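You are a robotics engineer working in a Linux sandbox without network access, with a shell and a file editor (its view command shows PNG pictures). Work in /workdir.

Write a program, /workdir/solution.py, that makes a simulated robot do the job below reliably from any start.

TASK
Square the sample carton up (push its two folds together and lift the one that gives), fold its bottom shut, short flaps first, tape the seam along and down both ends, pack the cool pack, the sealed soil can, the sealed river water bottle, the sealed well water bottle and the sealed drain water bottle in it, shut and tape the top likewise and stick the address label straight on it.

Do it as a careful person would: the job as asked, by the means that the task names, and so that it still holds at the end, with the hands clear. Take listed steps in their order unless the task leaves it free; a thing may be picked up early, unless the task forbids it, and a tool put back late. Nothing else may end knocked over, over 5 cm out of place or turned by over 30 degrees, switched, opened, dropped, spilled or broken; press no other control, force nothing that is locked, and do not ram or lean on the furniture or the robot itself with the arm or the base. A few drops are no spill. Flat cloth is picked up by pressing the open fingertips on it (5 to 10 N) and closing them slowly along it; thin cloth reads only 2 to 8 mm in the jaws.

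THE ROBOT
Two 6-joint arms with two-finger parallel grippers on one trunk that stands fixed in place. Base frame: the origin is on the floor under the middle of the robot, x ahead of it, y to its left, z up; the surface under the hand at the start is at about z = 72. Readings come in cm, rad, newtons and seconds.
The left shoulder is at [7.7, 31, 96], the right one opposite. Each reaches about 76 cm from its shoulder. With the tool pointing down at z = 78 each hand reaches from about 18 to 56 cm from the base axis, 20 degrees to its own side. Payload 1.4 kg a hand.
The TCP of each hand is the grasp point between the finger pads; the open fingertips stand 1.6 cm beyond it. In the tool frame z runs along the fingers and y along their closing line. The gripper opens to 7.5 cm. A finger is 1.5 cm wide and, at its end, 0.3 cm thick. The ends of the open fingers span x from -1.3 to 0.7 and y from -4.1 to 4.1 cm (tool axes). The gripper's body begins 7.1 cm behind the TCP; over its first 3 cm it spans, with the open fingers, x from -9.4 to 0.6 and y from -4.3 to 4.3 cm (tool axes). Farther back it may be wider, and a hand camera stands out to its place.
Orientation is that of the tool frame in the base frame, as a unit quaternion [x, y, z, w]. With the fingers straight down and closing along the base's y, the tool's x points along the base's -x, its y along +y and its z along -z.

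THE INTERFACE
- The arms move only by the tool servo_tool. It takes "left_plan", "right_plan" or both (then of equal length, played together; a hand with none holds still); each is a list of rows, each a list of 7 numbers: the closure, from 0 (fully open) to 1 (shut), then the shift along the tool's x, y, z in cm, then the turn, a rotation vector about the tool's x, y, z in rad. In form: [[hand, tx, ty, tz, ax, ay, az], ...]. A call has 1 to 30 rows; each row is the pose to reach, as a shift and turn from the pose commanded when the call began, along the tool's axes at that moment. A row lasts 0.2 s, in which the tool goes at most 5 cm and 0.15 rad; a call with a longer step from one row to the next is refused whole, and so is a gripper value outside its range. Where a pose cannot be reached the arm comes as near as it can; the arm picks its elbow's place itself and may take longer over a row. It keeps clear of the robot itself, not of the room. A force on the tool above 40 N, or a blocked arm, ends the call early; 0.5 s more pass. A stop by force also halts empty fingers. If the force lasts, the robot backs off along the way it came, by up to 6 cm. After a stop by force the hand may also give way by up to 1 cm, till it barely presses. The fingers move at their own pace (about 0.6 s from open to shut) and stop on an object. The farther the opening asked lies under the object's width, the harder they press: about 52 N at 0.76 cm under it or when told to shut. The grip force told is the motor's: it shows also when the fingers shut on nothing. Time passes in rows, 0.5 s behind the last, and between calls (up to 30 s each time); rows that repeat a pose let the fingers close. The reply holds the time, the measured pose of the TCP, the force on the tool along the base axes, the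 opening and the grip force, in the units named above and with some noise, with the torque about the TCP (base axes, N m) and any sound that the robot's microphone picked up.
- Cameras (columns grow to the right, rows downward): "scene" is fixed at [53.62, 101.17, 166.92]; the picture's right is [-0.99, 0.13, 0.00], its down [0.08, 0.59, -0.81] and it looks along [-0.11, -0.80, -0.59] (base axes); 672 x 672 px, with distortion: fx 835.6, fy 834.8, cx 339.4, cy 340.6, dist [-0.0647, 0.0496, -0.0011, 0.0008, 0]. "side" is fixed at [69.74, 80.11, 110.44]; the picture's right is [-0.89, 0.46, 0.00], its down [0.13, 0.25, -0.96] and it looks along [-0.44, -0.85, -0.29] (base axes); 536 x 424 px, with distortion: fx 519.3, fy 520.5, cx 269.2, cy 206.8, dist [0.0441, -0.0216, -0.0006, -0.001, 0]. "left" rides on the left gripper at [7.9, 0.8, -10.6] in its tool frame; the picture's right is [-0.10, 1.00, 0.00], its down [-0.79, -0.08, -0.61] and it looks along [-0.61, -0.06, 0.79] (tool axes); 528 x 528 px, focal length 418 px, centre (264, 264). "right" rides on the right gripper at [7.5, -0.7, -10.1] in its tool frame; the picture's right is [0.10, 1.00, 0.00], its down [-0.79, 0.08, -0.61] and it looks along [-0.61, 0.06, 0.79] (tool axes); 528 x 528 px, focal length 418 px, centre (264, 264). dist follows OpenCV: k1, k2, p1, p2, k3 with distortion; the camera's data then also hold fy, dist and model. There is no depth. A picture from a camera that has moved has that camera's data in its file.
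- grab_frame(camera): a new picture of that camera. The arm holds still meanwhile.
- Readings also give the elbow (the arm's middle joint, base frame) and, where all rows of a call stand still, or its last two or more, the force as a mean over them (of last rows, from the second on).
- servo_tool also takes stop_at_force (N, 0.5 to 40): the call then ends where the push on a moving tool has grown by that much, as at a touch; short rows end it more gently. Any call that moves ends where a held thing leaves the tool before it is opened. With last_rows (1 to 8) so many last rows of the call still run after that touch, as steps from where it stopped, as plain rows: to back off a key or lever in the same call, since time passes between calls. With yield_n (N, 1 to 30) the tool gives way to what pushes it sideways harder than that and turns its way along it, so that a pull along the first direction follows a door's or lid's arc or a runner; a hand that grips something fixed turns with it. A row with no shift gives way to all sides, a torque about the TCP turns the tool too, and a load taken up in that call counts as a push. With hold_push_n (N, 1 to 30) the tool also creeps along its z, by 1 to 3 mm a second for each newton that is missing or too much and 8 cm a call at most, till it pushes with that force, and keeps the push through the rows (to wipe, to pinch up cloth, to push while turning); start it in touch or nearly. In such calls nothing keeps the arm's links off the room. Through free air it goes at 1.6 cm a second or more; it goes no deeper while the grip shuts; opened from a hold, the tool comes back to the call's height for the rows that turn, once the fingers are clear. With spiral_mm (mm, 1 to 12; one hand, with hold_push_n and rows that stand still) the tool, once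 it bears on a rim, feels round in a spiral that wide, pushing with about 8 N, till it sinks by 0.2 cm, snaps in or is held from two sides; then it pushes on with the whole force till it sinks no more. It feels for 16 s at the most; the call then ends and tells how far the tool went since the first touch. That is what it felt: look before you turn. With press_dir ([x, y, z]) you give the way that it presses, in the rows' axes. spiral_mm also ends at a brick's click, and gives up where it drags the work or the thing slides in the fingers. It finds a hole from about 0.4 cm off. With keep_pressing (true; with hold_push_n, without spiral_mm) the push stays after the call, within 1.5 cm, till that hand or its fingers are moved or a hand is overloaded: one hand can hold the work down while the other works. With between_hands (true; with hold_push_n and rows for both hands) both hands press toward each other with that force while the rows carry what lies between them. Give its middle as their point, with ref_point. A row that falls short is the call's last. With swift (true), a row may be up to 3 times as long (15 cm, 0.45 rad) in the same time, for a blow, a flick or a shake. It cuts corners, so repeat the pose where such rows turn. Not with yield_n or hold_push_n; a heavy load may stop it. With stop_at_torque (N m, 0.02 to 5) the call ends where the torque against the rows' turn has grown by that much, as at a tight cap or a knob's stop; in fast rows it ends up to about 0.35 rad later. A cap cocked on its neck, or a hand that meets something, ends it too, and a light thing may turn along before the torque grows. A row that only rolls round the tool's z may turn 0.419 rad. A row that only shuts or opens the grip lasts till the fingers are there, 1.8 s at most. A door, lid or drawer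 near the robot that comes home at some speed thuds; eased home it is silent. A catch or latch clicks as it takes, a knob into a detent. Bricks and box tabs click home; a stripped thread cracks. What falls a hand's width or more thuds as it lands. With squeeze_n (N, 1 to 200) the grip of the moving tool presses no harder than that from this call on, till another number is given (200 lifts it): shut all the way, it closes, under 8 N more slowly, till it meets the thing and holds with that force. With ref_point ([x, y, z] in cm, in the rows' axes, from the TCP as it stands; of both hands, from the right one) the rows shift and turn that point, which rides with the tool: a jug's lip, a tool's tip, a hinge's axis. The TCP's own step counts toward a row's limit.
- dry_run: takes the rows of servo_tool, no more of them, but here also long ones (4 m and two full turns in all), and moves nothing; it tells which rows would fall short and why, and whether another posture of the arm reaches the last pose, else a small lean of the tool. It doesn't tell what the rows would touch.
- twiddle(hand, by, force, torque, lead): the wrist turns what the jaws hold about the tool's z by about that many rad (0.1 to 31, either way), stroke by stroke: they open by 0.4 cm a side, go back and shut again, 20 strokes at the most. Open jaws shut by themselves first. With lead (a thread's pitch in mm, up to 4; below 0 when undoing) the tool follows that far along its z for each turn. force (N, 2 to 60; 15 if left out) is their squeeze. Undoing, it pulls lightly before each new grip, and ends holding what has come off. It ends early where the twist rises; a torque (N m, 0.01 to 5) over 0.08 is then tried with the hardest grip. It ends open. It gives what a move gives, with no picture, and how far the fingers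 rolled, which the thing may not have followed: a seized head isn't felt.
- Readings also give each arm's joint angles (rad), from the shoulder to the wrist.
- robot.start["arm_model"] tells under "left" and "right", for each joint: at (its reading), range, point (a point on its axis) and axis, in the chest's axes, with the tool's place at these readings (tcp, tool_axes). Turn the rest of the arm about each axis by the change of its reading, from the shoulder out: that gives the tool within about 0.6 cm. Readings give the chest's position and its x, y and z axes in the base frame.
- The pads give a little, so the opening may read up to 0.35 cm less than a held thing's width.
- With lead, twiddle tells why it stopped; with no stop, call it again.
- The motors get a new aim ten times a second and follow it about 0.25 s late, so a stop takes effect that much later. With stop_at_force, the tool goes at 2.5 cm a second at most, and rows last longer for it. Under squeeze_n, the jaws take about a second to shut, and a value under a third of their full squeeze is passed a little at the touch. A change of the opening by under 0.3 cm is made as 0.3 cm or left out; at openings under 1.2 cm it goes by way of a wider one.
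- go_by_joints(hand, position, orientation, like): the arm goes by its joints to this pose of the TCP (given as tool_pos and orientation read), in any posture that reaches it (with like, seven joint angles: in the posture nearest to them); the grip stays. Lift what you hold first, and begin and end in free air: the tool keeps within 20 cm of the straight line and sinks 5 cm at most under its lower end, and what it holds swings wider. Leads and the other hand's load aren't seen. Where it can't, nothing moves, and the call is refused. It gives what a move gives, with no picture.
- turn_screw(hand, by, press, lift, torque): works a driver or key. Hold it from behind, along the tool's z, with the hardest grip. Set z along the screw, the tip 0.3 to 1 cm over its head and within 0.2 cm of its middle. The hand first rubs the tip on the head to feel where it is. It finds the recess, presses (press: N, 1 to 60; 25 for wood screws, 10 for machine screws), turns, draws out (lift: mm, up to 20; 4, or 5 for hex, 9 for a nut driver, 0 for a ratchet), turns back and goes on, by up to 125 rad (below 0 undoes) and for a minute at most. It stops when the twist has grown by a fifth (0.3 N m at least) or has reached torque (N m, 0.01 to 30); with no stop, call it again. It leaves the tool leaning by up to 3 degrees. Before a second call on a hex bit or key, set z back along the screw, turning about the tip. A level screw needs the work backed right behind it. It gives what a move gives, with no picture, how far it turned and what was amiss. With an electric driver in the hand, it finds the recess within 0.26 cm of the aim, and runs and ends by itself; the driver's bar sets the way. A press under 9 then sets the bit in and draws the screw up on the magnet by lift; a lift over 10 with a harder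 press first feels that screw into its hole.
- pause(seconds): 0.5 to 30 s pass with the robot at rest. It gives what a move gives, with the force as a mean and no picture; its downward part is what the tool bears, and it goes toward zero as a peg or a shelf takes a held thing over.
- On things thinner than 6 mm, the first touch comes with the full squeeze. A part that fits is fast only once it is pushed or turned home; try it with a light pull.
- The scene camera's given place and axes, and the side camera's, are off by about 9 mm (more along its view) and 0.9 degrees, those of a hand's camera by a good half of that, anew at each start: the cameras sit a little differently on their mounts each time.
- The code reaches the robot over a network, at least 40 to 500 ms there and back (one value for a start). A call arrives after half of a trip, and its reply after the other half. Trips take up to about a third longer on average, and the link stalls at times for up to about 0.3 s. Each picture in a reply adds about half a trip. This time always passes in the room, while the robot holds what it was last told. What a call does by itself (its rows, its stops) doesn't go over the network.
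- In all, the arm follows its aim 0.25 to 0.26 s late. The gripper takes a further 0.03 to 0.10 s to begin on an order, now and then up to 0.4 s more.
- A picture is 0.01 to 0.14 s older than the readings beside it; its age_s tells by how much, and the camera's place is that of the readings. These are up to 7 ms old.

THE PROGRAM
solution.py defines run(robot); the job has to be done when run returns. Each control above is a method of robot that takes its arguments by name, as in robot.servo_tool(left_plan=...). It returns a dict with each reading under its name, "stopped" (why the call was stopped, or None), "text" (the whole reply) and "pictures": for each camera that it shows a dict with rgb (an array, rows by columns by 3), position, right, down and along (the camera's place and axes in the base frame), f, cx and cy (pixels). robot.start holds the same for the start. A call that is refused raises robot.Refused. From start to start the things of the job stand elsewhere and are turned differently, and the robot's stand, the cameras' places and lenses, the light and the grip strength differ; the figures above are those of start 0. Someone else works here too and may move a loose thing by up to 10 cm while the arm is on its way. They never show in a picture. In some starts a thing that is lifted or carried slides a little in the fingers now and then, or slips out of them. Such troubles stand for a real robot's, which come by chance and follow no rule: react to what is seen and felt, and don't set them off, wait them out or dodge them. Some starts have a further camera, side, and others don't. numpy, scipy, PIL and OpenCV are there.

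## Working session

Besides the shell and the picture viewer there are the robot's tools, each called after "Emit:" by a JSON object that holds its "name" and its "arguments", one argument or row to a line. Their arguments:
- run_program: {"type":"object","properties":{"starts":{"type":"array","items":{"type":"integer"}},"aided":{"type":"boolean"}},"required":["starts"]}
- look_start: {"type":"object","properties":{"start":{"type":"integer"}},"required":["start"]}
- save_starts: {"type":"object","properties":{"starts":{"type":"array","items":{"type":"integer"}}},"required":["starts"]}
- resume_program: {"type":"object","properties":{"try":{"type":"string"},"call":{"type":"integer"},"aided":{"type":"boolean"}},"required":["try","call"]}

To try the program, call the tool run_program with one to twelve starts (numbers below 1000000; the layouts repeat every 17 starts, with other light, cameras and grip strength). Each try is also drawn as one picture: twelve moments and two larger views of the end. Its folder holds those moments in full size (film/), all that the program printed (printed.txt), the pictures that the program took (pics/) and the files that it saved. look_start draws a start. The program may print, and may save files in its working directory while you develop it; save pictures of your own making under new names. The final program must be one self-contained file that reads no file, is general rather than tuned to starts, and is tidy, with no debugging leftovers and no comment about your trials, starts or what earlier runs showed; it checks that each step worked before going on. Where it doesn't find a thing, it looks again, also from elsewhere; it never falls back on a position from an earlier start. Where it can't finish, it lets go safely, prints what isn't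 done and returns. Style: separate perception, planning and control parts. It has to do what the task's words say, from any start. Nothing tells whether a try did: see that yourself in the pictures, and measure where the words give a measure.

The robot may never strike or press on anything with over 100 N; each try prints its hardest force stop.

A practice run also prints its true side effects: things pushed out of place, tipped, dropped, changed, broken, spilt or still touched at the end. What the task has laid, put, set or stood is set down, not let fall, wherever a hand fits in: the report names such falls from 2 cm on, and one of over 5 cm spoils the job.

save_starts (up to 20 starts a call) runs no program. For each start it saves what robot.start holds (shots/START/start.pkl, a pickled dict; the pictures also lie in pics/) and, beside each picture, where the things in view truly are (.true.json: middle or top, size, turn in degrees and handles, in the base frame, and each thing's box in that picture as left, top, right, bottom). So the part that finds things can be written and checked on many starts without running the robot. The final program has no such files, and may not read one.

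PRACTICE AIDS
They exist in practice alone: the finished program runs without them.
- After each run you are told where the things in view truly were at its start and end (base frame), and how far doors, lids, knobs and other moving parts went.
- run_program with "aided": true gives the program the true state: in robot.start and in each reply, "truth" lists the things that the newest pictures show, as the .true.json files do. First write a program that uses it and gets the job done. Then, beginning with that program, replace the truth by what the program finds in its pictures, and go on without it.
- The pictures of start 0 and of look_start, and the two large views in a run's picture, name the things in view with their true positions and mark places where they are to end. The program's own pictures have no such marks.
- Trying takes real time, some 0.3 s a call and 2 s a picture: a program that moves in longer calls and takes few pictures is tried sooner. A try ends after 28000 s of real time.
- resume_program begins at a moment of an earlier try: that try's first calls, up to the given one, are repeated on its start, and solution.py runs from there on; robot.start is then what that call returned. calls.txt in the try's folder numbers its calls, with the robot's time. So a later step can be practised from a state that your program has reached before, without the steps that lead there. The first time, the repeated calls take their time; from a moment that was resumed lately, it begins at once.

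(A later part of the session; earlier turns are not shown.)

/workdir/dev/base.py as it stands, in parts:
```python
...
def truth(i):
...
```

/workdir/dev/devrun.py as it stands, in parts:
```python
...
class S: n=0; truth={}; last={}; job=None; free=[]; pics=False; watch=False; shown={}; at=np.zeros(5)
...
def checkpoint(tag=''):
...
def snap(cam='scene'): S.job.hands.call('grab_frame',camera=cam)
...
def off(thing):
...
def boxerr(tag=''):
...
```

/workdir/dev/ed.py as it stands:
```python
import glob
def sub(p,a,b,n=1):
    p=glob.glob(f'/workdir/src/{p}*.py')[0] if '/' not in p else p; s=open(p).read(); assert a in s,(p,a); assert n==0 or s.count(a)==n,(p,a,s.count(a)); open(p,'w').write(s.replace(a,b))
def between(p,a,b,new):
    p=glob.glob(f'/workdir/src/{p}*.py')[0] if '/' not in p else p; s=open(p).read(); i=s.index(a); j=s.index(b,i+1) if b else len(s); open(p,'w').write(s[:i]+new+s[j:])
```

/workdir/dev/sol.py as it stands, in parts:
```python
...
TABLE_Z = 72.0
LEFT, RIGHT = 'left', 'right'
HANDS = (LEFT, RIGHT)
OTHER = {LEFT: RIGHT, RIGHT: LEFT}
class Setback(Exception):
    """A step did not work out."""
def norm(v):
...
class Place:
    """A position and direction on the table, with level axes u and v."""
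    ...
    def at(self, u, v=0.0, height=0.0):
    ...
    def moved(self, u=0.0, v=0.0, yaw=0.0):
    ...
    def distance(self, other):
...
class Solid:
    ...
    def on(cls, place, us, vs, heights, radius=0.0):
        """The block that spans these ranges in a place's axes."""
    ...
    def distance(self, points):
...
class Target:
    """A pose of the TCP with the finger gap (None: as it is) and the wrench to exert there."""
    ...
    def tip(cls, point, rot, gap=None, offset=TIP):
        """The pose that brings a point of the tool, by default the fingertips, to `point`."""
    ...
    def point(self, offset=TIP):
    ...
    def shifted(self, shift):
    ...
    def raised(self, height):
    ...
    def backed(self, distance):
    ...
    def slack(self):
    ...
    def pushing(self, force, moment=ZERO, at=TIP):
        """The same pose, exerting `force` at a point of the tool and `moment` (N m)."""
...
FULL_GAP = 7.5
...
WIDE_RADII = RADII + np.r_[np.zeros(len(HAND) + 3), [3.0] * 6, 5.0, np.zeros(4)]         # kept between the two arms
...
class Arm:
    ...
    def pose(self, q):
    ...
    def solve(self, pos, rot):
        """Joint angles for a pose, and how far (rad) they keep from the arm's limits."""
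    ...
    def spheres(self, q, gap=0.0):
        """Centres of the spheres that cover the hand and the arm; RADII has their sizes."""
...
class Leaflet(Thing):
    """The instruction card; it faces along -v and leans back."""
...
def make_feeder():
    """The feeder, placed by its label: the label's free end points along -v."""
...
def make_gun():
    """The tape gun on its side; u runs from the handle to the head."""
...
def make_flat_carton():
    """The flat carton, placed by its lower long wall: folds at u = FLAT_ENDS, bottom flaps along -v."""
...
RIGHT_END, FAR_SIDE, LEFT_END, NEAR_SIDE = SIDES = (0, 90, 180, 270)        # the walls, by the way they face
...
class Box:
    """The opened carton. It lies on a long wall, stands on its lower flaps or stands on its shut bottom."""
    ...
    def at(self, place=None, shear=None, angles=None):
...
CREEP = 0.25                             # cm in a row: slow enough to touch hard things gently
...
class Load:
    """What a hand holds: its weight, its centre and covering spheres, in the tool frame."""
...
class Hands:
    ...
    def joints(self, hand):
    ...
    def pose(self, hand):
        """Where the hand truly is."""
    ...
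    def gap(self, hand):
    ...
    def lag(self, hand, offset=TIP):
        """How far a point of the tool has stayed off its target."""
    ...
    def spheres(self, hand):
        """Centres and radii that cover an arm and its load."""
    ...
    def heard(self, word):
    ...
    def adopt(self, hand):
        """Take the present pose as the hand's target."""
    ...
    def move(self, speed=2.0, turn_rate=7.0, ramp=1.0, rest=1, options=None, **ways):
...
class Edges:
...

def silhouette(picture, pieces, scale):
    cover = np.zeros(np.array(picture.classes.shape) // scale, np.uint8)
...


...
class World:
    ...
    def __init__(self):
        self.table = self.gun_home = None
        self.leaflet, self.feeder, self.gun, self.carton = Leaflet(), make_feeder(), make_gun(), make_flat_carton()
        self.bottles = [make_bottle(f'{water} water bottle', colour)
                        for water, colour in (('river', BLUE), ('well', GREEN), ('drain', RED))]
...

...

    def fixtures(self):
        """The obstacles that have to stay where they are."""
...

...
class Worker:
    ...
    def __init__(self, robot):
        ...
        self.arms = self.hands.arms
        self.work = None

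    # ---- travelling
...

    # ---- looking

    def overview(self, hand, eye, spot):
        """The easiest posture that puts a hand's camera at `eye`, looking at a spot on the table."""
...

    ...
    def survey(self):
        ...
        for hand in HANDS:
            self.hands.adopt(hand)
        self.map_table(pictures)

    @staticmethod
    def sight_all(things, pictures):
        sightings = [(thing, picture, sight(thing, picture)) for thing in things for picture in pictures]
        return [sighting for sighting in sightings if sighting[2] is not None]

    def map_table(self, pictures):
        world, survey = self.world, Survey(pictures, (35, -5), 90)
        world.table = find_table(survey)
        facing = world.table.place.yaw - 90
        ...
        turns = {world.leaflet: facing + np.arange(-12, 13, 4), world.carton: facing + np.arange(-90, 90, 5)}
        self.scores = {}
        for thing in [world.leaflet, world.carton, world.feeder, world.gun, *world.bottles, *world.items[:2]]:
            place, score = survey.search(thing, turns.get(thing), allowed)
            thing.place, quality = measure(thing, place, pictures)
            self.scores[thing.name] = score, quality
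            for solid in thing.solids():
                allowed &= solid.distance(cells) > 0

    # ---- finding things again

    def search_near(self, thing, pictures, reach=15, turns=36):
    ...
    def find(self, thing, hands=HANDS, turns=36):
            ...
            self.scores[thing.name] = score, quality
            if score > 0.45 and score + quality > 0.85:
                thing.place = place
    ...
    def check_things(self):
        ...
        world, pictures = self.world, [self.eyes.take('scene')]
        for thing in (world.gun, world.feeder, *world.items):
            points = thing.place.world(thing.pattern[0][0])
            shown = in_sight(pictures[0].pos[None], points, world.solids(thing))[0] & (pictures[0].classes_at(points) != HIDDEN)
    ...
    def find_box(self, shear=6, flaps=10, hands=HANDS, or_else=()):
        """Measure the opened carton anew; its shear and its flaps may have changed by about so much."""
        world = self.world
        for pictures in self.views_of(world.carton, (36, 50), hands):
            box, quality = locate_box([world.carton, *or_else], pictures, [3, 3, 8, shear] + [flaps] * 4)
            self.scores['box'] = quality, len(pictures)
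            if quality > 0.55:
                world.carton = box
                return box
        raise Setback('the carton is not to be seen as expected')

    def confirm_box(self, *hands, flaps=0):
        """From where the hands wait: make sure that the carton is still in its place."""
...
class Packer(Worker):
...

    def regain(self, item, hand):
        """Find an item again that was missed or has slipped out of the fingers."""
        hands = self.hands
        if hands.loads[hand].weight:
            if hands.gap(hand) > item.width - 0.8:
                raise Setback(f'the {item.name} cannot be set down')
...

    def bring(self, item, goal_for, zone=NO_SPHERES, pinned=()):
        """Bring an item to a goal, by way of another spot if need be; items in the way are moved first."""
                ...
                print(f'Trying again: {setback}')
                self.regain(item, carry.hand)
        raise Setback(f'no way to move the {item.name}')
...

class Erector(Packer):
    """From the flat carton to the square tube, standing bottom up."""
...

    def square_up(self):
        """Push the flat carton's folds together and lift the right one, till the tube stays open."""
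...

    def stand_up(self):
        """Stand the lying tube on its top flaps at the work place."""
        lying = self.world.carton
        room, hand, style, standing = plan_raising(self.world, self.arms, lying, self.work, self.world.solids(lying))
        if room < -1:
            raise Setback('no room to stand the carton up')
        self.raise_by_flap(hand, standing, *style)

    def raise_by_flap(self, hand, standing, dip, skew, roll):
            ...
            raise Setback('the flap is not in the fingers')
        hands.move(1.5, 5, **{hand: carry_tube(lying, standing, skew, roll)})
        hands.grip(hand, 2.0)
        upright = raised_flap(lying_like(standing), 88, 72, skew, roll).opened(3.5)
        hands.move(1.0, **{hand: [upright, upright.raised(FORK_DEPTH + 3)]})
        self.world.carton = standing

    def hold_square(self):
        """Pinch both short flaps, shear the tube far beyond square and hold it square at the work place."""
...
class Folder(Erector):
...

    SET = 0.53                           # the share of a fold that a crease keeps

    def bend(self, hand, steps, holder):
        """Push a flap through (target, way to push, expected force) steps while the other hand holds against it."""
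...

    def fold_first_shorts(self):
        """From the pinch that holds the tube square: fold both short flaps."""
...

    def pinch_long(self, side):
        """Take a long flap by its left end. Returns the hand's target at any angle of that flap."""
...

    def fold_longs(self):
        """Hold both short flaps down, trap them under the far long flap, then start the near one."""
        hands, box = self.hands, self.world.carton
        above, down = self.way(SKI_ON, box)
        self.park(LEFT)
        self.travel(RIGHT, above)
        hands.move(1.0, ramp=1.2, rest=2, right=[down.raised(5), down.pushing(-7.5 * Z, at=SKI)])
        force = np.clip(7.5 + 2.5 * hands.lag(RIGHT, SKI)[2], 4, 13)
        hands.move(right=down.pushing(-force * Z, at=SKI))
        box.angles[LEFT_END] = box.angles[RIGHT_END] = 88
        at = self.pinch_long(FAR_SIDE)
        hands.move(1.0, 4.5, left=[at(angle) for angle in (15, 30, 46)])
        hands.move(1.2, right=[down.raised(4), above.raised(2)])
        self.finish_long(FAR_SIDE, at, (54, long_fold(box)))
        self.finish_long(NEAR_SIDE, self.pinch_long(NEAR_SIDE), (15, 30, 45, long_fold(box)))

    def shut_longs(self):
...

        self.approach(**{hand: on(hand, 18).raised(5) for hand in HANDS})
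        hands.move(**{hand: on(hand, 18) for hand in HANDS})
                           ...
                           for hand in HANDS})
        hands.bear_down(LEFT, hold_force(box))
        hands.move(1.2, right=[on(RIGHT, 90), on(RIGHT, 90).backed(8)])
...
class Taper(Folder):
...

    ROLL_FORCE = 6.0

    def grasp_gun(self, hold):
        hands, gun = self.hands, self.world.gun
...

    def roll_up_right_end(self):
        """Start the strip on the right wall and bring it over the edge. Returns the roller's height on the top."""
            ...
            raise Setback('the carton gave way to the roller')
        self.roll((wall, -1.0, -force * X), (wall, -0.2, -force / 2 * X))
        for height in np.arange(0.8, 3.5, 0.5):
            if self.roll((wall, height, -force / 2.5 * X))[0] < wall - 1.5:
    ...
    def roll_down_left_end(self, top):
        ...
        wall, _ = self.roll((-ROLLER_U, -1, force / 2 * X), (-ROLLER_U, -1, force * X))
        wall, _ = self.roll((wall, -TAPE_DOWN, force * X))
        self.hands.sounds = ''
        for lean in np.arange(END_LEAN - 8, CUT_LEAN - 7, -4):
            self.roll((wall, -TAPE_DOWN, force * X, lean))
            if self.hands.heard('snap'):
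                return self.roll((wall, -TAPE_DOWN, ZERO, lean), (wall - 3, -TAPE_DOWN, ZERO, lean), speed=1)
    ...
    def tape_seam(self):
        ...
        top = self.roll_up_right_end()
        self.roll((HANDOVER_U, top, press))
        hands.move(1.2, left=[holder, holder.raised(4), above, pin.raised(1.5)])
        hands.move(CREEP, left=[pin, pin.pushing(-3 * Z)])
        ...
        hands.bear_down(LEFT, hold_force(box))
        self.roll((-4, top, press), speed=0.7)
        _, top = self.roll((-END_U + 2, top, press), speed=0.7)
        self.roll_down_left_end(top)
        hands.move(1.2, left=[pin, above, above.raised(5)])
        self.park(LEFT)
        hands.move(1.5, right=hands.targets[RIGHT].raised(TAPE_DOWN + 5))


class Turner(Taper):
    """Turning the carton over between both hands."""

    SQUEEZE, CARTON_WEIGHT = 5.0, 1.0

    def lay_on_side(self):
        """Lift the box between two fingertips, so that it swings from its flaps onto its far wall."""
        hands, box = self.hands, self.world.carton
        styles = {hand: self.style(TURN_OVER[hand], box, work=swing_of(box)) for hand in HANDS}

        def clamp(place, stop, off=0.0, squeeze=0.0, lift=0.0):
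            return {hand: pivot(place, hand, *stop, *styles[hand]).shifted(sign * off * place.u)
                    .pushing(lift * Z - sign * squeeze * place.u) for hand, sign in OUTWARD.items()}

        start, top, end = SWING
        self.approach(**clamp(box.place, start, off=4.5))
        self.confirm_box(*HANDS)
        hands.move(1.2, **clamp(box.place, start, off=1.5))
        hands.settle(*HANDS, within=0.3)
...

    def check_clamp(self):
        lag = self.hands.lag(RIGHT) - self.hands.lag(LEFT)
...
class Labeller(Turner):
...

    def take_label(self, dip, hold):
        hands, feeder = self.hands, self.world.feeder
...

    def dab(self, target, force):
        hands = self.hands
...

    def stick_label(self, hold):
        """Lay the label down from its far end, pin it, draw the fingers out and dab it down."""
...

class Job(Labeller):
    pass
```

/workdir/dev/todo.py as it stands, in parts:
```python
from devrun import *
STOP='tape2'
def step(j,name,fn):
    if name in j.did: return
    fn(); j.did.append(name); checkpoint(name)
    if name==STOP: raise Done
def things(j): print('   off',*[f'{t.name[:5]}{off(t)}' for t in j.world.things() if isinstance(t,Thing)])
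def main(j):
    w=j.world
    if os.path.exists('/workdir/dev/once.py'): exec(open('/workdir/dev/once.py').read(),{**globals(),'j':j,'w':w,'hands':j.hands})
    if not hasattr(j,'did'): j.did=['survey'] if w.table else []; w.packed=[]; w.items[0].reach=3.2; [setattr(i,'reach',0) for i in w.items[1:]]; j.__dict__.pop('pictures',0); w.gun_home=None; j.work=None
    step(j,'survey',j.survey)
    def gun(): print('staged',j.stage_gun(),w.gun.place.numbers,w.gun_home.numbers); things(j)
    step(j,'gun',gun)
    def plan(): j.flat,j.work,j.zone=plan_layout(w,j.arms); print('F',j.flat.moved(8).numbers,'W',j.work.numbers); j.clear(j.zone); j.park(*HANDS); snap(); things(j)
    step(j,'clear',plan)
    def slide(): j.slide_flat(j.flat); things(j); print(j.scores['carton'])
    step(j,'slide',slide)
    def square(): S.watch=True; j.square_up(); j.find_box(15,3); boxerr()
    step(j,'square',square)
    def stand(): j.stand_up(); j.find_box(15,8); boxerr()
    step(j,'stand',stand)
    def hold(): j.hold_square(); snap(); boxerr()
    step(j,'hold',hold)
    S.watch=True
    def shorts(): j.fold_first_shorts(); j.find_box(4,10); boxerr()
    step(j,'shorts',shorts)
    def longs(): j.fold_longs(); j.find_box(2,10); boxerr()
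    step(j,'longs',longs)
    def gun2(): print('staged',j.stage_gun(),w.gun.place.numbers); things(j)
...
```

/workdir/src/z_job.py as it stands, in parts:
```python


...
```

```bash
cd /workdir/dev; python3 - <<'E'
from ed import *
# ---- world
sub('e_',"""        self.leaflet, self.feeder, self.gun, self.carton = Leaflet(), make_feeder(), make_gun(), make_flat_carton()
""","""        self.leaflet, self.feeder, self.gun, self.flat = Leaflet(), make_feeder(), make_gun(), make_flat_carton()
        self.carton = self.flat                 # a Box, once it is open
""")
# ---- worker
sub('j_',"""    # ---- looking

""",'''    def withdraw(self, hand):
        """Open a pinch and draw the hand back from whatever it touches; a load is only lifted clear."""
        hands, arm, loaded = self.hands, self.arms[hand], self.hands.loads[hand].weight
        if not loaded:
            hands.grip(hand, min(FULL_GAP, max(hands.targets[hand].gap, hands.gap(hand) + 1.6)))
        solids = self.world.solids(*[self.world.gun] * (loaded > 1), *self.world.items * (loaded > 0))
        for back, up in ((0 if loaded else 4.5, 0), (0, 6), (0, 6), (0, 6)):
            if room_left(arm, hands.joints(hand), hands.gap(hand), solids, held=hands.loads[hand].spheres) > 2.5:
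                return
            goal = hands.targets[hand].backed(back).raised(up)
            if ease(arm, goal.pos[None], goal.rot[None], goal.gap, [], other=hands.spheres(OTHER[hand]))[0] > -1:
                with suppress(Setback):
                    hands.move(1.0, **{hand: goal})

    # ---- looking

''')
sub('j_',"""        self.work = None
""","""        self.work = None                        # where the box is worked on
        self.scores = {}
""")
sub('j_',"""        self.scores = {}
        for thing in [world.leaflet""","""        doubtful = []
        for thing in [world.leaflet""")
sub('j_',"""            self.scores[thing.name] = score, quality
            for solid in thing.solids():
                allowed &= solid.distance(cells) > 0
""","""            self.scores[thing.name] = score, quality
            doubtful += [thing] * (not is_clear(score, quality))
            for solid in thing.solids():
                allowed &= solid.distance(cells) > 0
        return doubtful
""")
sub('j_',"""    def map_table(self, pictures):
""",'''    def map_table(self, pictures):
        """Find the table and all things on it. Returns those that don't show clearly."""
''')
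sub('j_',"""            self.hands.adopt(hand)
        self.map_table(pictures)
""","""            self.hands.adopt(hand)
        for hand in (RIGHT, LEFT, None):
            doubtful = self.map_table(pictures)
            if not doubtful:
                return
            for thing in doubtful if hand else ():
                picture = self.look_at(hand, self.outline_points(thing), (30, 45), (thing,), pictures)
                pictures += [picture] if picture else []
                self.park(hand)
        raise Setback(f'the {doubtful[0].name} is not to be seen')
""")
sub('j_',"if score > 0.45 and score + quality > 0.85:","if is_clear(score, quality):")
sub('d_',"def silhouette(",'''def is_clear(score, quality):
    """Whether a thing's pattern and outline fit well enough to act on."""
    return score > 0.45 and score + quality > 0.85


def silhouette(''')
sub('j_',"""    def confirm_box(self""",'''    def find_carton(self, before):
        """Find the carton after a setback: it may be as it was before the step, as it was to be, or in between."""
        world = self.world
        guesses = [Box(state.place, 4, lying=True) if state is world.flat else state for state in (world.carton, before)]
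        world.carton, *others = guesses + [box.at(shear=40) for box in guesses if box.shear < 10]
        box = self.find_box(15 if world.carton.on_flaps else 2, 3 if world.carton.lying else 15, or_else=others)
        if box.lying and box.shear < 9:
            world.carton, world.flat.place = world.flat, box.place
            self.find(world.flat)

    def confirm_box(self''')
# ---- erecting
between('l_',"    def square_up(self):","    def stand_up(self):",'''    def prise_flat(self, stop, lift):
        """Set a fingertip on the table beyond each fold and make the right fold give. Returns the carton's place."""
        hands, flat = self.hands, self.world.flat.place
        self.approach(left=stop[0], right=lift[0])
        self.confirm(self.world.flat, *HANDS)
        hands.move(1.0, left=stop[1].raised(1.3), right=lift[1].raised(1.3))
        hands.move(CREEP, left=stop[1].raised(-0.6), right=lift[1].raised(-0.6))
        floor, rot = hands.pose(RIGHT).point()[2], lift[0].rot
        hands.move(CREEP, left=stop[1].shifted(hands.lag(LEFT) - 0.9 * Z), right=lift[1].raised(floor - TABLE_Z + 1.2))
        for height in (0.84, 0.98, 0.7, 0.9, 0.6):
            opened = self.pop_open(flat, Target.tip([*hands.targets[RIGHT].point()[:2], floor + height], rot))
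            if opened:
                return opened
        raise Setback('the fold does not give')

    def reach_folds(self, stop, rot):
        """Set a fingertip at each fold of a tube that is only ajar."""
        hands, tube = self.hands, self.world.carton
        self.approach(left=stop[0], right=Target.tip(fold_arc(tube.place, tube.shear, 19) + 3 * Z, rot, 0))
        self.confirm_box(*HANDS)
        hands.move(1.0, left=stop[1].raised(1.3), right=Target.tip(fold_arc(tube.place, tube.shear, 18), rot))
        hands.move(CREEP, left=stop[1].raised(-0.9), right=prising(tube.place, tube.shear, rot).slack())

    def square_up(self):
        """Push the carton's folds together and lift the right one, till the tube stays open."""
        hands, carton = self.hands, self.world.carton
        stop, lift = self.way(STOP_FOLD, carton.place), self.way(LIFT_FOLD, carton.place)
        rot = lift[0].rot
        if carton is self.world.flat:
            place, reached = self.prise_flat(stop, lift), 38
        else:
            place, reached = carton.place, carton.shear
            self.reach_folds(stop, rot)
        self.world.carton = Box(place, TUBE_SHEAR, lying=True)
        hands.move(1.0, right=[prising(place, angle, rot) for angle in np.linspace(reached + 12, 110, 5)])
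        back = [(angle, 15.9) for angle in range(100, 49, -10)] + [(42, 17.5), (40, 21)]
        hands.move(1.0, right=[Target.tip(fold_arc(place, *stop), rot) for stop in back])
        hands.move(left=[stop[1].raised(2), stop[0].raised(8).shifted(-3 * place.u)],
                   right=Target.tip(fold_arc(place, 45, 27), rot))

    def open_carton(self):
        world = self.world
        if world.carton is world.flat:
            self.slide_flat(self.flat_place)
        if world.carton is world.flat or world.carton.shear < AJAR:
            self.square_up()
            if self.find_box(15, 3).shear < AJAR:
                raise Setback('the carton has closed again')

''')
sub('l_',"""        lying = self.world.carton
        room, hand, style, standing = plan_raising(self.world, self.arms, lying, self.work, self.world.solids(lying))
        if room < -1:
            raise Setback('no room to stand the carton up')
        self.raise_by_flap(hand, standing, *style)
""","""        self.open_carton()
        lying = self.world.carton
        if lying.lying:
            room, hand, style, standing = plan_raising(self.world, self.arms, lying, self.work, self.world.solids(lying))
            if room < -1:
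                raise Setback('no room to stand the carton up')
            self.raise_by_flap(hand, standing, *style)
            if self.find_box(15, 8, or_else=[lying]).lying:
                raise Setback('the carton does not stand')
""")
sub('l_',"""        if world.carton is world.flat or world.carton.shear < AJAR:""","""        if world.carton is world.flat or world.carton.lying and world.carton.shear < AJAR:""")
sub('l_',"""class Erector(Packer):""","""AJAR = 28                                # a tube that is sheared flatter than this can't be stood up


class Erector(Packer):""")
sub('l_',"""        hands.move(1.5, 5, **{hand: carry_tube(lying, standing, skew, roll)})
""","""        self.world.carton = standing
        hands.move(1.5, 5, **{hand: carry_tube(lying, standing, skew, roll)})
""")
sub('l_',"""upright.raised(FORK_DEPTH + 3)]})
        self.world.carton = standing
""","""upright.raised(FORK_DEPTH + 3)]})
""")
# ---- folding
between('m_',"    def fold_first_shorts(self):","    def pinch_long(",'''    def fold_first_short(self):
        """Square the standing tube and, with the right flap still pinched, fold the left one."""
        self.hold_square()
        holder = pinch_end(self.world.carton, RIGHT)
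        self.start_left_flap()
        self.fold_short(LEFT, holder)
        self.hands.grip(RIGHT, 3)
        self.hands.move(right=holder.opened(3).raised(7))

    def fold_shorts(self):
        """Fold each short flap that still stands."""
        world = self.world
        if world.carton.on_flaps and max(world.carton.angles[side] for side in END.values()) < 22:
            self.fold_first_short()
            self.find_box(6, 8)
        for hand in HANDS * 2:
            if world.carton.angles[END[hand]] < self.HALF_SHUT:
                self.fold_backed(hand)
                self.find_box(4 if world.carton.on_flaps else 1, 10)
        if min(world.carton.angles[side] for side in END.values()) < self.HALF_SHUT:
            raise Setback('a short flap does not stay folded')

''')
sub('m_',"""    SET = 0.53                           # the share of a fold that a crease keeps
""","""    SET = 0.53                           # the share of a fold that a crease keeps
    HALF_SHUT, BEGUN = 44, 16            # from these angles on a short and a long flap count as folded
""")
sub('m_','''    def fold_longs(self):
        """Hold both short flaps down, trap them under the far long flap, then start the near one."""
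''','''    def trap_shorts(self):
        """Hold both short flaps down and trap them under the far long flap."""
''')
sub('m_',"""        self.finish_long(NEAR_SIDE, self.pinch_long(NEAR_SIDE), (15, 30, 45, long_fold(box)))
""",'''
    def fold_longs(self):
        """Fold both long flaps so far that they lean in over the short ones."""
        box = self.world.carton
        if box.angles[FAR_SIDE] < self.BEGUN:
            self.fold_shorts()
            self.trap_shorts()
        if box.angles[NEAR_SIDE] < self.BEGUN:
            self.finish_long(NEAR_SIDE, self.pinch_long(NEAR_SIDE), (15, 30, 45, long_fold(box)))
        if min(self.find_box(2, 10).angles[side] for side in (FAR_SIDE, NEAR_SIDE)) < self.BEGUN:
            raise Setback('a long flap does not stay folded')
''')
between('m_',"        self.approach(**{hand: on(hand, 18)","        hands.bear_down(LEFT",'''        rest = min(box.angles[side] for side in sides.values())
        stops = zip(rest + (89 - rest) * np.array([0.08, 0.38, 0.65, 0.84, 1]), (0.5, 2.5, 5, 6, 7))
        self.approach(**{hand: on(hand, max(18, rest - 25)).raised(5) for hand in HANDS})
        self.confirm_box(*HANDS)
        hands.move(**{hand: on(hand, max(18, rest - 25)) for hand in HANDS})
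        ways = zip(*([on(hand, *stop) for hand in HANDS] for stop in stops))
        hands.move(0.7 if rest < 70 else CREEP, **dict(zip(HANDS, map(list, ways))))
''')
# ---- taping
sub('n_',"""    ROLL_FORCE = 6.0
""","""    ROLL_FORCE, HANDOVER_FORCE = 6.0, 10.0
""")
sub('n_',"""    def roll_up_right_end(self):""",'''    def check_tape(self):
        """Since the last check the tape has to have been heard coming off its roll, and not tearing."""
        good, self.hands.sounds = self.hands.heard('rip') and not self.hands.heard('snap'), ''
        if not good:
            raise Setback('the tape does not take')

    def roll_up_right_end(self):''')
sub('n_',"""        self.roll((wall, -1.0, -force * X), (wall, -0.2, -force / 2 * X))
""","""        self.hands.sounds = ''
        self.roll((wall, -1.0, -force * X), (wall, -0.2, -force / 2 * X))
        self.check_tape()
""")
sub('n_',"""        wall, _ = self.roll((wall, -TAPE_DOWN, force * X))
        self.hands.sounds = ''
""","""        wall, _ = self.roll((wall, -TAPE_DOWN, force * X))
        self.check_tape()
""")
sub('n_',"""        self.roll((HANDOVER_U, top, press))
""","""        self.roll((HANDOVER_U + 3, top, press - 0.7 * X), (HANDOVER_U, top, -self.HANDOVER_FORCE * Z - 0.7 * X))
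        self.check_tape()
""")
sub('n_',"""        self.roll((-4, top, press), speed=0.7)
        _, top = self.roll((-END_U + 2, top, press), speed=0.7)
""","""        self.roll((HANDOVER_U - 2, top, press), (-4, top, press), speed=0.7)
        _, top = self.roll((-END_U + 2, top, press), speed=0.7)
        self.check_tape()
""")
sub('n_',"""        hands.move(1.5, right=hands.targets[RIGHT].raised(TAPE_DOWN + 5))
""",'''        hands.move(1.5, right=hands.targets[RIGHT].raised(TAPE_DOWN + 5))

    def seal(self):
        """Shut the long flaps and tape them; then see that they stay shut by themselves."""
        if not self.taped:
            if not self.stage_gun():
                raise Setback('the tape gun cannot be taken')
            self.shut_longs()
            self.find_box(2, 2, (RIGHT,))
            self.take_gun()
            self.tape_seam()
            self.taped = True
            self.lay_gun()
        self.park(*HANDS)
        shut = self.world.carton.at(angles=[90] * 4)
        box = self.find_box(2, 5, or_else=[shut, shut.at(angles=[87, 48, 87, 48])])
        self.taped = False
        if min(box.angles[FAR_SIDE], box.angles[NEAR_SIDE]) < 80:
            raise Setback('the tape does not hold')
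        self.world.carton = box.at(angles=[90] * 4)
''')
sub('n_',"""    def grasp_gun(self""","""    taped = False                        # a whole strip is laid, and not yet inspected

    def grasp_gun(self""")
sub('n_',"HANDOVER_FORCE = 6.0, 10.0\n\n","HANDOVER_FORCE = 6.0, 10.0\n")
# ---- turning
sub('o_',"""    def check_clamp(self):""",'''    def turn_over(self):
        if self.world.carton.on_flaps:
            self.lay_on_side()
        if self.world.carton.lying:
            self.set_upright()

    def check_clamp(self):''')
# ---- items
between('k_',"    def regain(self","    def bring(self",'''    def regain(self, carry):
        """After a setback: put the item back if it is still held, and find it again."""
        hands, item, hand = self.hands, carry.item, carry.hand
        if hands.loads[hand].weight and hands.gap(hand) > item.width - 0.8:
            self.withdraw(hand)
            self.travel(hand, carry.pick().opened(0).raised(9), without=(item,))
            hands.move(**{hand: carry.pick().opened(0).raised(1.2)})
            hands.move(CREEP, **{hand: carry.pick().opened(0)})
        if hands.loads[hand].weight:
            hands.loads[hand] = Load()
            item.place = Place(*hands.pose(hand).pos[:2], item.place.yaw)
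        hands.grip(hand, item.width + GRIP_SLACK)
        hands.move(**{hand: hands.targets[hand].raised(max(0, TABLE_Z + 12 - hands.targets[hand].pos[2]))})
        self.find(item, turns=90)

''')
sub('k_',"self.regain(item, carry.hand)","self.regain(carry)")
sub('k_',"""        world = self.world
        while world.items:
            item = world.items[0]
            self.bring(item, lambda _: box_goal(world, self.arms, item))
            world.packed.append(world.items.pop(0))
""","""        world = self.world
        while world.items:
            item = world.items[0]
            self.bring(item, lambda _: box_goal(world, self.arms, item))
            world.packed.append(world.items.pop(0))
        self.park(*HANDS)
        self.find_box(1, 6)
""")
# ---- label
between('p_',"    def take_label(self","    def dab(self",'''    hold = None                          # how the label lies in the left hand

    def label_on_feeder(self):
        return self.search_near(self.world.feeder, [self.eyes.take(name) for name in ('scene', LEFT)], 3, 8)[1]

    def take_label(self):
        hands, feeder = self.hands, self.world.feeder
        self.find(feeder)
        (dip, self.hold), room = plan_labelling(self.world, self.arms)
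        if room < -1.5:
            raise Setback('no room to take the label')
        self.approach(left=peel_label(feeder.place, dip, *self.hold)[0])
        feeder.place = self.confirm(feeder, LEFT)
        hover, grip, *away = peel_label(feeder.place, dip, *self.hold)
        for target in (hover, grip):
            hands.move(0.8, left=target)
            hands.settle(LEFT, within=0.3)
        hands.grip(LEFT, 0)
        hands.move(0.8, left=away)
        self.scores['peeled'] = self.label_on_feeder()
        if self.scores['peeled'] > 0.6:
            raise Setback('the label is still on its feeder')
        hands.loads[LEFT] = label_load(*self.hold)

''')
between('p_',"    def stick_label(self",None,'''    def lay_label(self):
        """Lay the label down from its far end, pin it and draw the fingers out."""
        hands, hold, box = self.hands, self.hold, self.find_box(1, 1, (RIGHT,))
        above, high, low, out = lay_label(box, *hold)
        there = self.arms[LEFT].spheres(self.arms[LEFT].solve(low.pos, low.rot)[0], 1), WIDE_RADII
        far, middle, _ = self.way(DAB_LABEL, box, other=there)
        self.approach(left=above)
        self.confirm_box(LEFT)
        hands.move(1.0, left=high)
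        hands.settle(LEFT, within=0.3)
        hands.loads[LEFT] = Load()
        hands.move(0.5, left=[laying_label(box, angle, *hold) for angle in (38, 30)])
        self.travel(RIGHT, far.raised(6))
        self.dab(far, 8)
        hands.move(0.5, left=[laying_label(box, angle, *hold).pushing(-2 * box.place.u) for angle in (22, 14, 7)])
        self.dab(middle, 13)
        hands.relax(LEFT)
        hands.grip(LEFT, 0.9)
        hands.move(0.5, left=out.opened(0.9))
        hands.move(1.2, ramp=2, left=out.opened(0.9).raised(8), right=[middle, middle.raised(4)])

    def stick_label(self):
        """Lay the label on the box and dab it down along its length."""
        if self.hands.loads[LEFT].weight:
            self.lay_label()
        self.park(LEFT)
        spots = self.way(DAB_LABEL, self.world.carton)
        self.travel(RIGHT, spots[1].raised(4))
        for spot in spots[::-1]:
            self.dab(spot, 10)
        self.hands.move(1.2, ramp=2, right=[spots[0], spots[0].raised(8)])
''')
sub('p_',"""        hands = self.hands
        hands.move(right=target.raised(1.5))
""","""        hands, now = self.hands, self.hands.targets[RIGHT].slack()
        hands.move(1.2, ramp=2, right=[now, now.raised(2.5), target.raised(2.5), target.raised(1.5)])
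""")
open('/workdir/src/z_job.py','w').write('''

class Job(Labeller):
    """The whole job. Each step goes by what was last seen, so that it can be begun again after a setback."""

    TRIES = 4

    def __init__(self, robot):
        super().__init__(robot)
        self.flat_place, self.zone, self.steps_done = None, NO_SPHERES, 0

    def steps(self):
        return [('find everything on the table', self.survey),
                ('make room', self.make_room),
                ('square the carton up', self.open_carton),
                ('stand it up', self.stand_up),
                ('fold the short bottom flaps', self.fold_shorts),
                ('fold the long bottom flaps', self.fold_longs),
                ('tape the bottom', self.seal),
                ('turn the box over', self.turn_over),
                ('pack the samples', self.pack),
                ('fold the short top flaps', self.fold_shorts),
                ('fold the long top flaps', self.fold_longs),
                ('tape the top', self.seal),
                ('take the label', self.take_label),
                ('stick the label on', self.stick_label),
                ('put the tape gun back', self.return_gun)]

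    def make_room(self):
        """Lay the gun ready, choose where to work and clear that space."""
        self.stage_gun()
        self.flat_place, self.work, self.zone = plan_layout(self.world, self.arms)
        self.clear(self.zone)
        self.park(*HANDS)

    def let_go(self):
        """Come out of whatever the hands were doing, lay the gun down if it is held, and park."""
        hands = self.hands
        with suppress(Setback):
            hands.relax(*HANDS)
        if hands.loads[RIGHT].weight > 1 and hands.gap(RIGHT) < 1:
            hands.loads[RIGHT] = Load()
        for hand in (RIGHT, LEFT):
            self.withdraw(hand)
        self.park(LEFT)
        if hands.loads[RIGHT].weight == HELD_GUN.weight:
            self.lay_gun()
        self.park(RIGHT)

    def take_step(self, name, step):
        """Returns whether the step has worked, at once or after setbacks."""
        before = self.world.carton
        for attempt in range(self.TRIES):
            try:
                if attempt:
                    self.let_go()
                if attempt and self.steps_done:
                    self.find_carton(before)
                if self.steps_done > 1:
                    self.check_things()
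                before = self.world.carton if self.world.carton is self.world.flat else self.world.carton.at()
                step()
                return True
            except Setback as setback:
                print(f'Setback while trying to {name}: {setback}')
        return False

    def run(self):
        for name, step in self.steps()[self.steps_done:]:
            if not self.take_step(name, step):
                break
            self.steps_done += 1
        with suppress(Setback):
            self.let_go()
        left = [name for name, _ in self.steps()[self.steps_done:]]
        print('Not done: ' + '; '.join(left) if left else 'The carton is packed, taped and labelled.')


def run(robot):
    Job(robot).run()
''')
sub('j_',"""        for thing in (world.gun, world.feeder, *world.items):
""","""        for thing in world.loose():
""")
sub('e_',"""    def fixtures(self):""",'''    def loose(self):
        """The things that somebody might move, and that are still needed."""
        return [self.gun] + [self.feeder] * self.label_waiting + self.items

    def fixtures(self):''')
sub('e_',"""        self.table = self.gun_home = None
""","""        self.table = self.gun_home = None
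        self.label_waiting = True
""")
sub('p_',"""        hands.loads[LEFT] = label_load(*self.hold)
""","""        hands.loads[LEFT], self.world.label_waiting = label_load(*self.hold), False
""")
open('todo.py','w').write('''from devrun import *
STOP=None
def things(j): print('   off',*[f'{t.name[:5]}{off(t)}' for t in j.world.things() if isinstance(t,Thing) and norm(np.nan_to_num(off(t))*[1,1,.2])>1.3])
_step,_fb,_find,_let=Job.take_step,Worker.find_box,Worker.find,Job.let_go
def take_step(j,name,step):
    S.watch=2<=j.steps_done<=11 and j.steps_done!=8; t=time.process_time()
    ok=_step(j,name,step)
    if j.steps_done==0: print({k[:5]:np.round(v,2).tolist() for k,v in j.scores.items()},j.residual)
    if j.steps_done==1 and ok: print('F',j.flat_place.moved(8).numbers,'W',j.work.numbers,'gun',j.world.gun.place.numbers,j.world.gun_home.numbers)
    if j.steps_done==12: print(j.hold,j.scores.get('peeled'))
    if j.steps_done==13: snap(); print(S.truth['address label'],j.world.carton.numbers)
    things(j); j.steps_done+=ok; checkpoint(f'{j.steps_done} {name} {"" if ok else "FAILED"} cpu={time.process_time()-t:.0f}'); j.steps_done-=ok
    if j.steps_done+1==STOP: raise Done
    return ok
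def find_box(j,*a,**k):
    try: return _fb(j,*a,**k)
    finally:
        try: boxerr()
        except Exception as e: print('   box ?',e)
def find(j,t,*a,**k):
    try: return _find(j,t,*a,**k)
    finally: print('   find',t.name,t.place.numbers,'err',off(t),np.round(j.scores.get(t.name,0),2).tolist())
def let_go(j): snap(); return _let(j)
Job.take_step,Worker.find_box,Worker.find,Job.let_go=take_step,find_box,find,let_go
def main(j):
    w=j.world
    if os.path.exists('/workdir/dev/once.py'): exec(open('/workdir/dev/once.py').read(),{**globals(),'j':j,'w':w,'hands':j.hands})
    j.run()
''')
E
grep -n "TUBE_SHEAR =" ../src/*; sed -n '/^def in_the_way/,/^def /p' ../src/*.py; ./build; python3 -m pyflakes sol.py 2>/dev/null | head; grep -n "fold_first_shorts\|def lay_label" sol.py
```

```text
../src/g_layout.py:3:TUBE_SHEAR = 49                          # about where the squared tube comes to rest when it is let go
def in_the_way(world, zone):
    return [item for item in world.items if room_for(zone, item.solids()) < 1.1]


def all_but_flap(box, side):
1757:def lay_label(box, skew, roll):
3075:    def lay_label(self):
```

```bash
cd /workdir/dev; python3 - <<'E'
from ed import *
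sub('z_',"""                    self.check_things()
""","""                    self.check_things()
                    self.clear(self.zone)
""")
sub('z_',"""                ('pack the samples', self.pack),""","""                ('pack the samples', self.fill_box),""")
sub('z_',"""    def let_go(self):""","""    def fill_box(self):
        self.zone = NO_SPHERES
        self.pack()

    def let_go(self):""")
E
./build; grep -n "^def room_for" -A8 sol.py; grep -n "^NO_SPHERES" sol.py; cat > summ <<'E'
#!/bin/bash
# summary of runs: checkpoints, setbacks, aborts
for d in /workdir/runs/$1*; do echo "--- $(basename $d): $(grep '^== ' $d/log.txt | awk '{printf "%s@%s ", $4, $3}')"; grep -h "Setback\|Trying\|ABORT\|Error\|MOVED\|Not done\|labelled\|thud\|FAILED" $d/log.txt | cut -c1-${2:-150}; done
E
chmod +x summ
```

```text
1860:def room_for(spheres, solids):
1861-    return float(clearance(spheres[:, :3], spheres[:, 3], solids))
1862-
1863-
1864-def in_the_way(world, zone):
1865-    return [item for item in world.items if room_for(zone, item.solids()) < 1.1]
1866-
1867-
1868-def all_but_flap(box, side):
2047:NO_SPHERES = np.zeros((0, 4))
```

```bash
cd /workdir/tmp; grep -n "^def clearance" -A8 ../dev/sol.py; python3 -c "
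from plan import *
w=world_of(0); print(in_the_way(w,NO_SPHERES))"
```

```text
159:def clearance(centres, radii, solids):
160-    """Least distance of sets of spheres (..., n, 3) from the solids."""
161-    least = np.full(centres.shape[:-2], 99.0)
162-    for solid in solids:
163-        least = np.minimum(least, (solid.distance(centres) - radii).min(-1))
164-    return least
165-
166-
167-def separation(centres, radii, other_centres, other_radii):Traceback (most recent call last):
  File "<string>", line 3, in <module>
    w=world_of(0); print(in_the_way(w,NO_SPHERES))
                         ~~~~~~~~~~^^^^^^^^^^^^^^
  File "/workdir/dev/sol.py", line 1865, in in_the_way
    return [item for item in world.items if room_for(zone, item.solids()) < 1.1]
                                            ~~~~~~~~^^^^^^^^^^^^^^^^^^^^^
  File "/workdir/dev/sol.py", line 1861, in room_for
    return float(clearance(spheres[:, :3], spheres[:, 3], solids))
                 ~~~~~~~~~^^^^^^^^^^^^^^^^^^^^^^^^^^^^^^^^^^^^^^^
  File "/workdir/dev/sol.py", line 163, in clearance
    least = np.minimum(least, (solid.distance(centres) - radii).min(-1))
                              ~~~~~~~~~~~~~~~~~~~~~~~~~~~~~~~~~~~~~^^^^
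    return umr_minimum(a, axis, None, out, keepdims, initial, where)
ValueError: zero-size array to reduction operation minimum which has no identity
```

```bash
cd /workdir/dev; python3 - <<'E'
from ed import *
sub('a_',"(solid.distance(centres) - radii).min(-1))","(solid.distance(centres) - radii).min(-1, initial=99.0))")
E
./build
```

```text
(no output)
```

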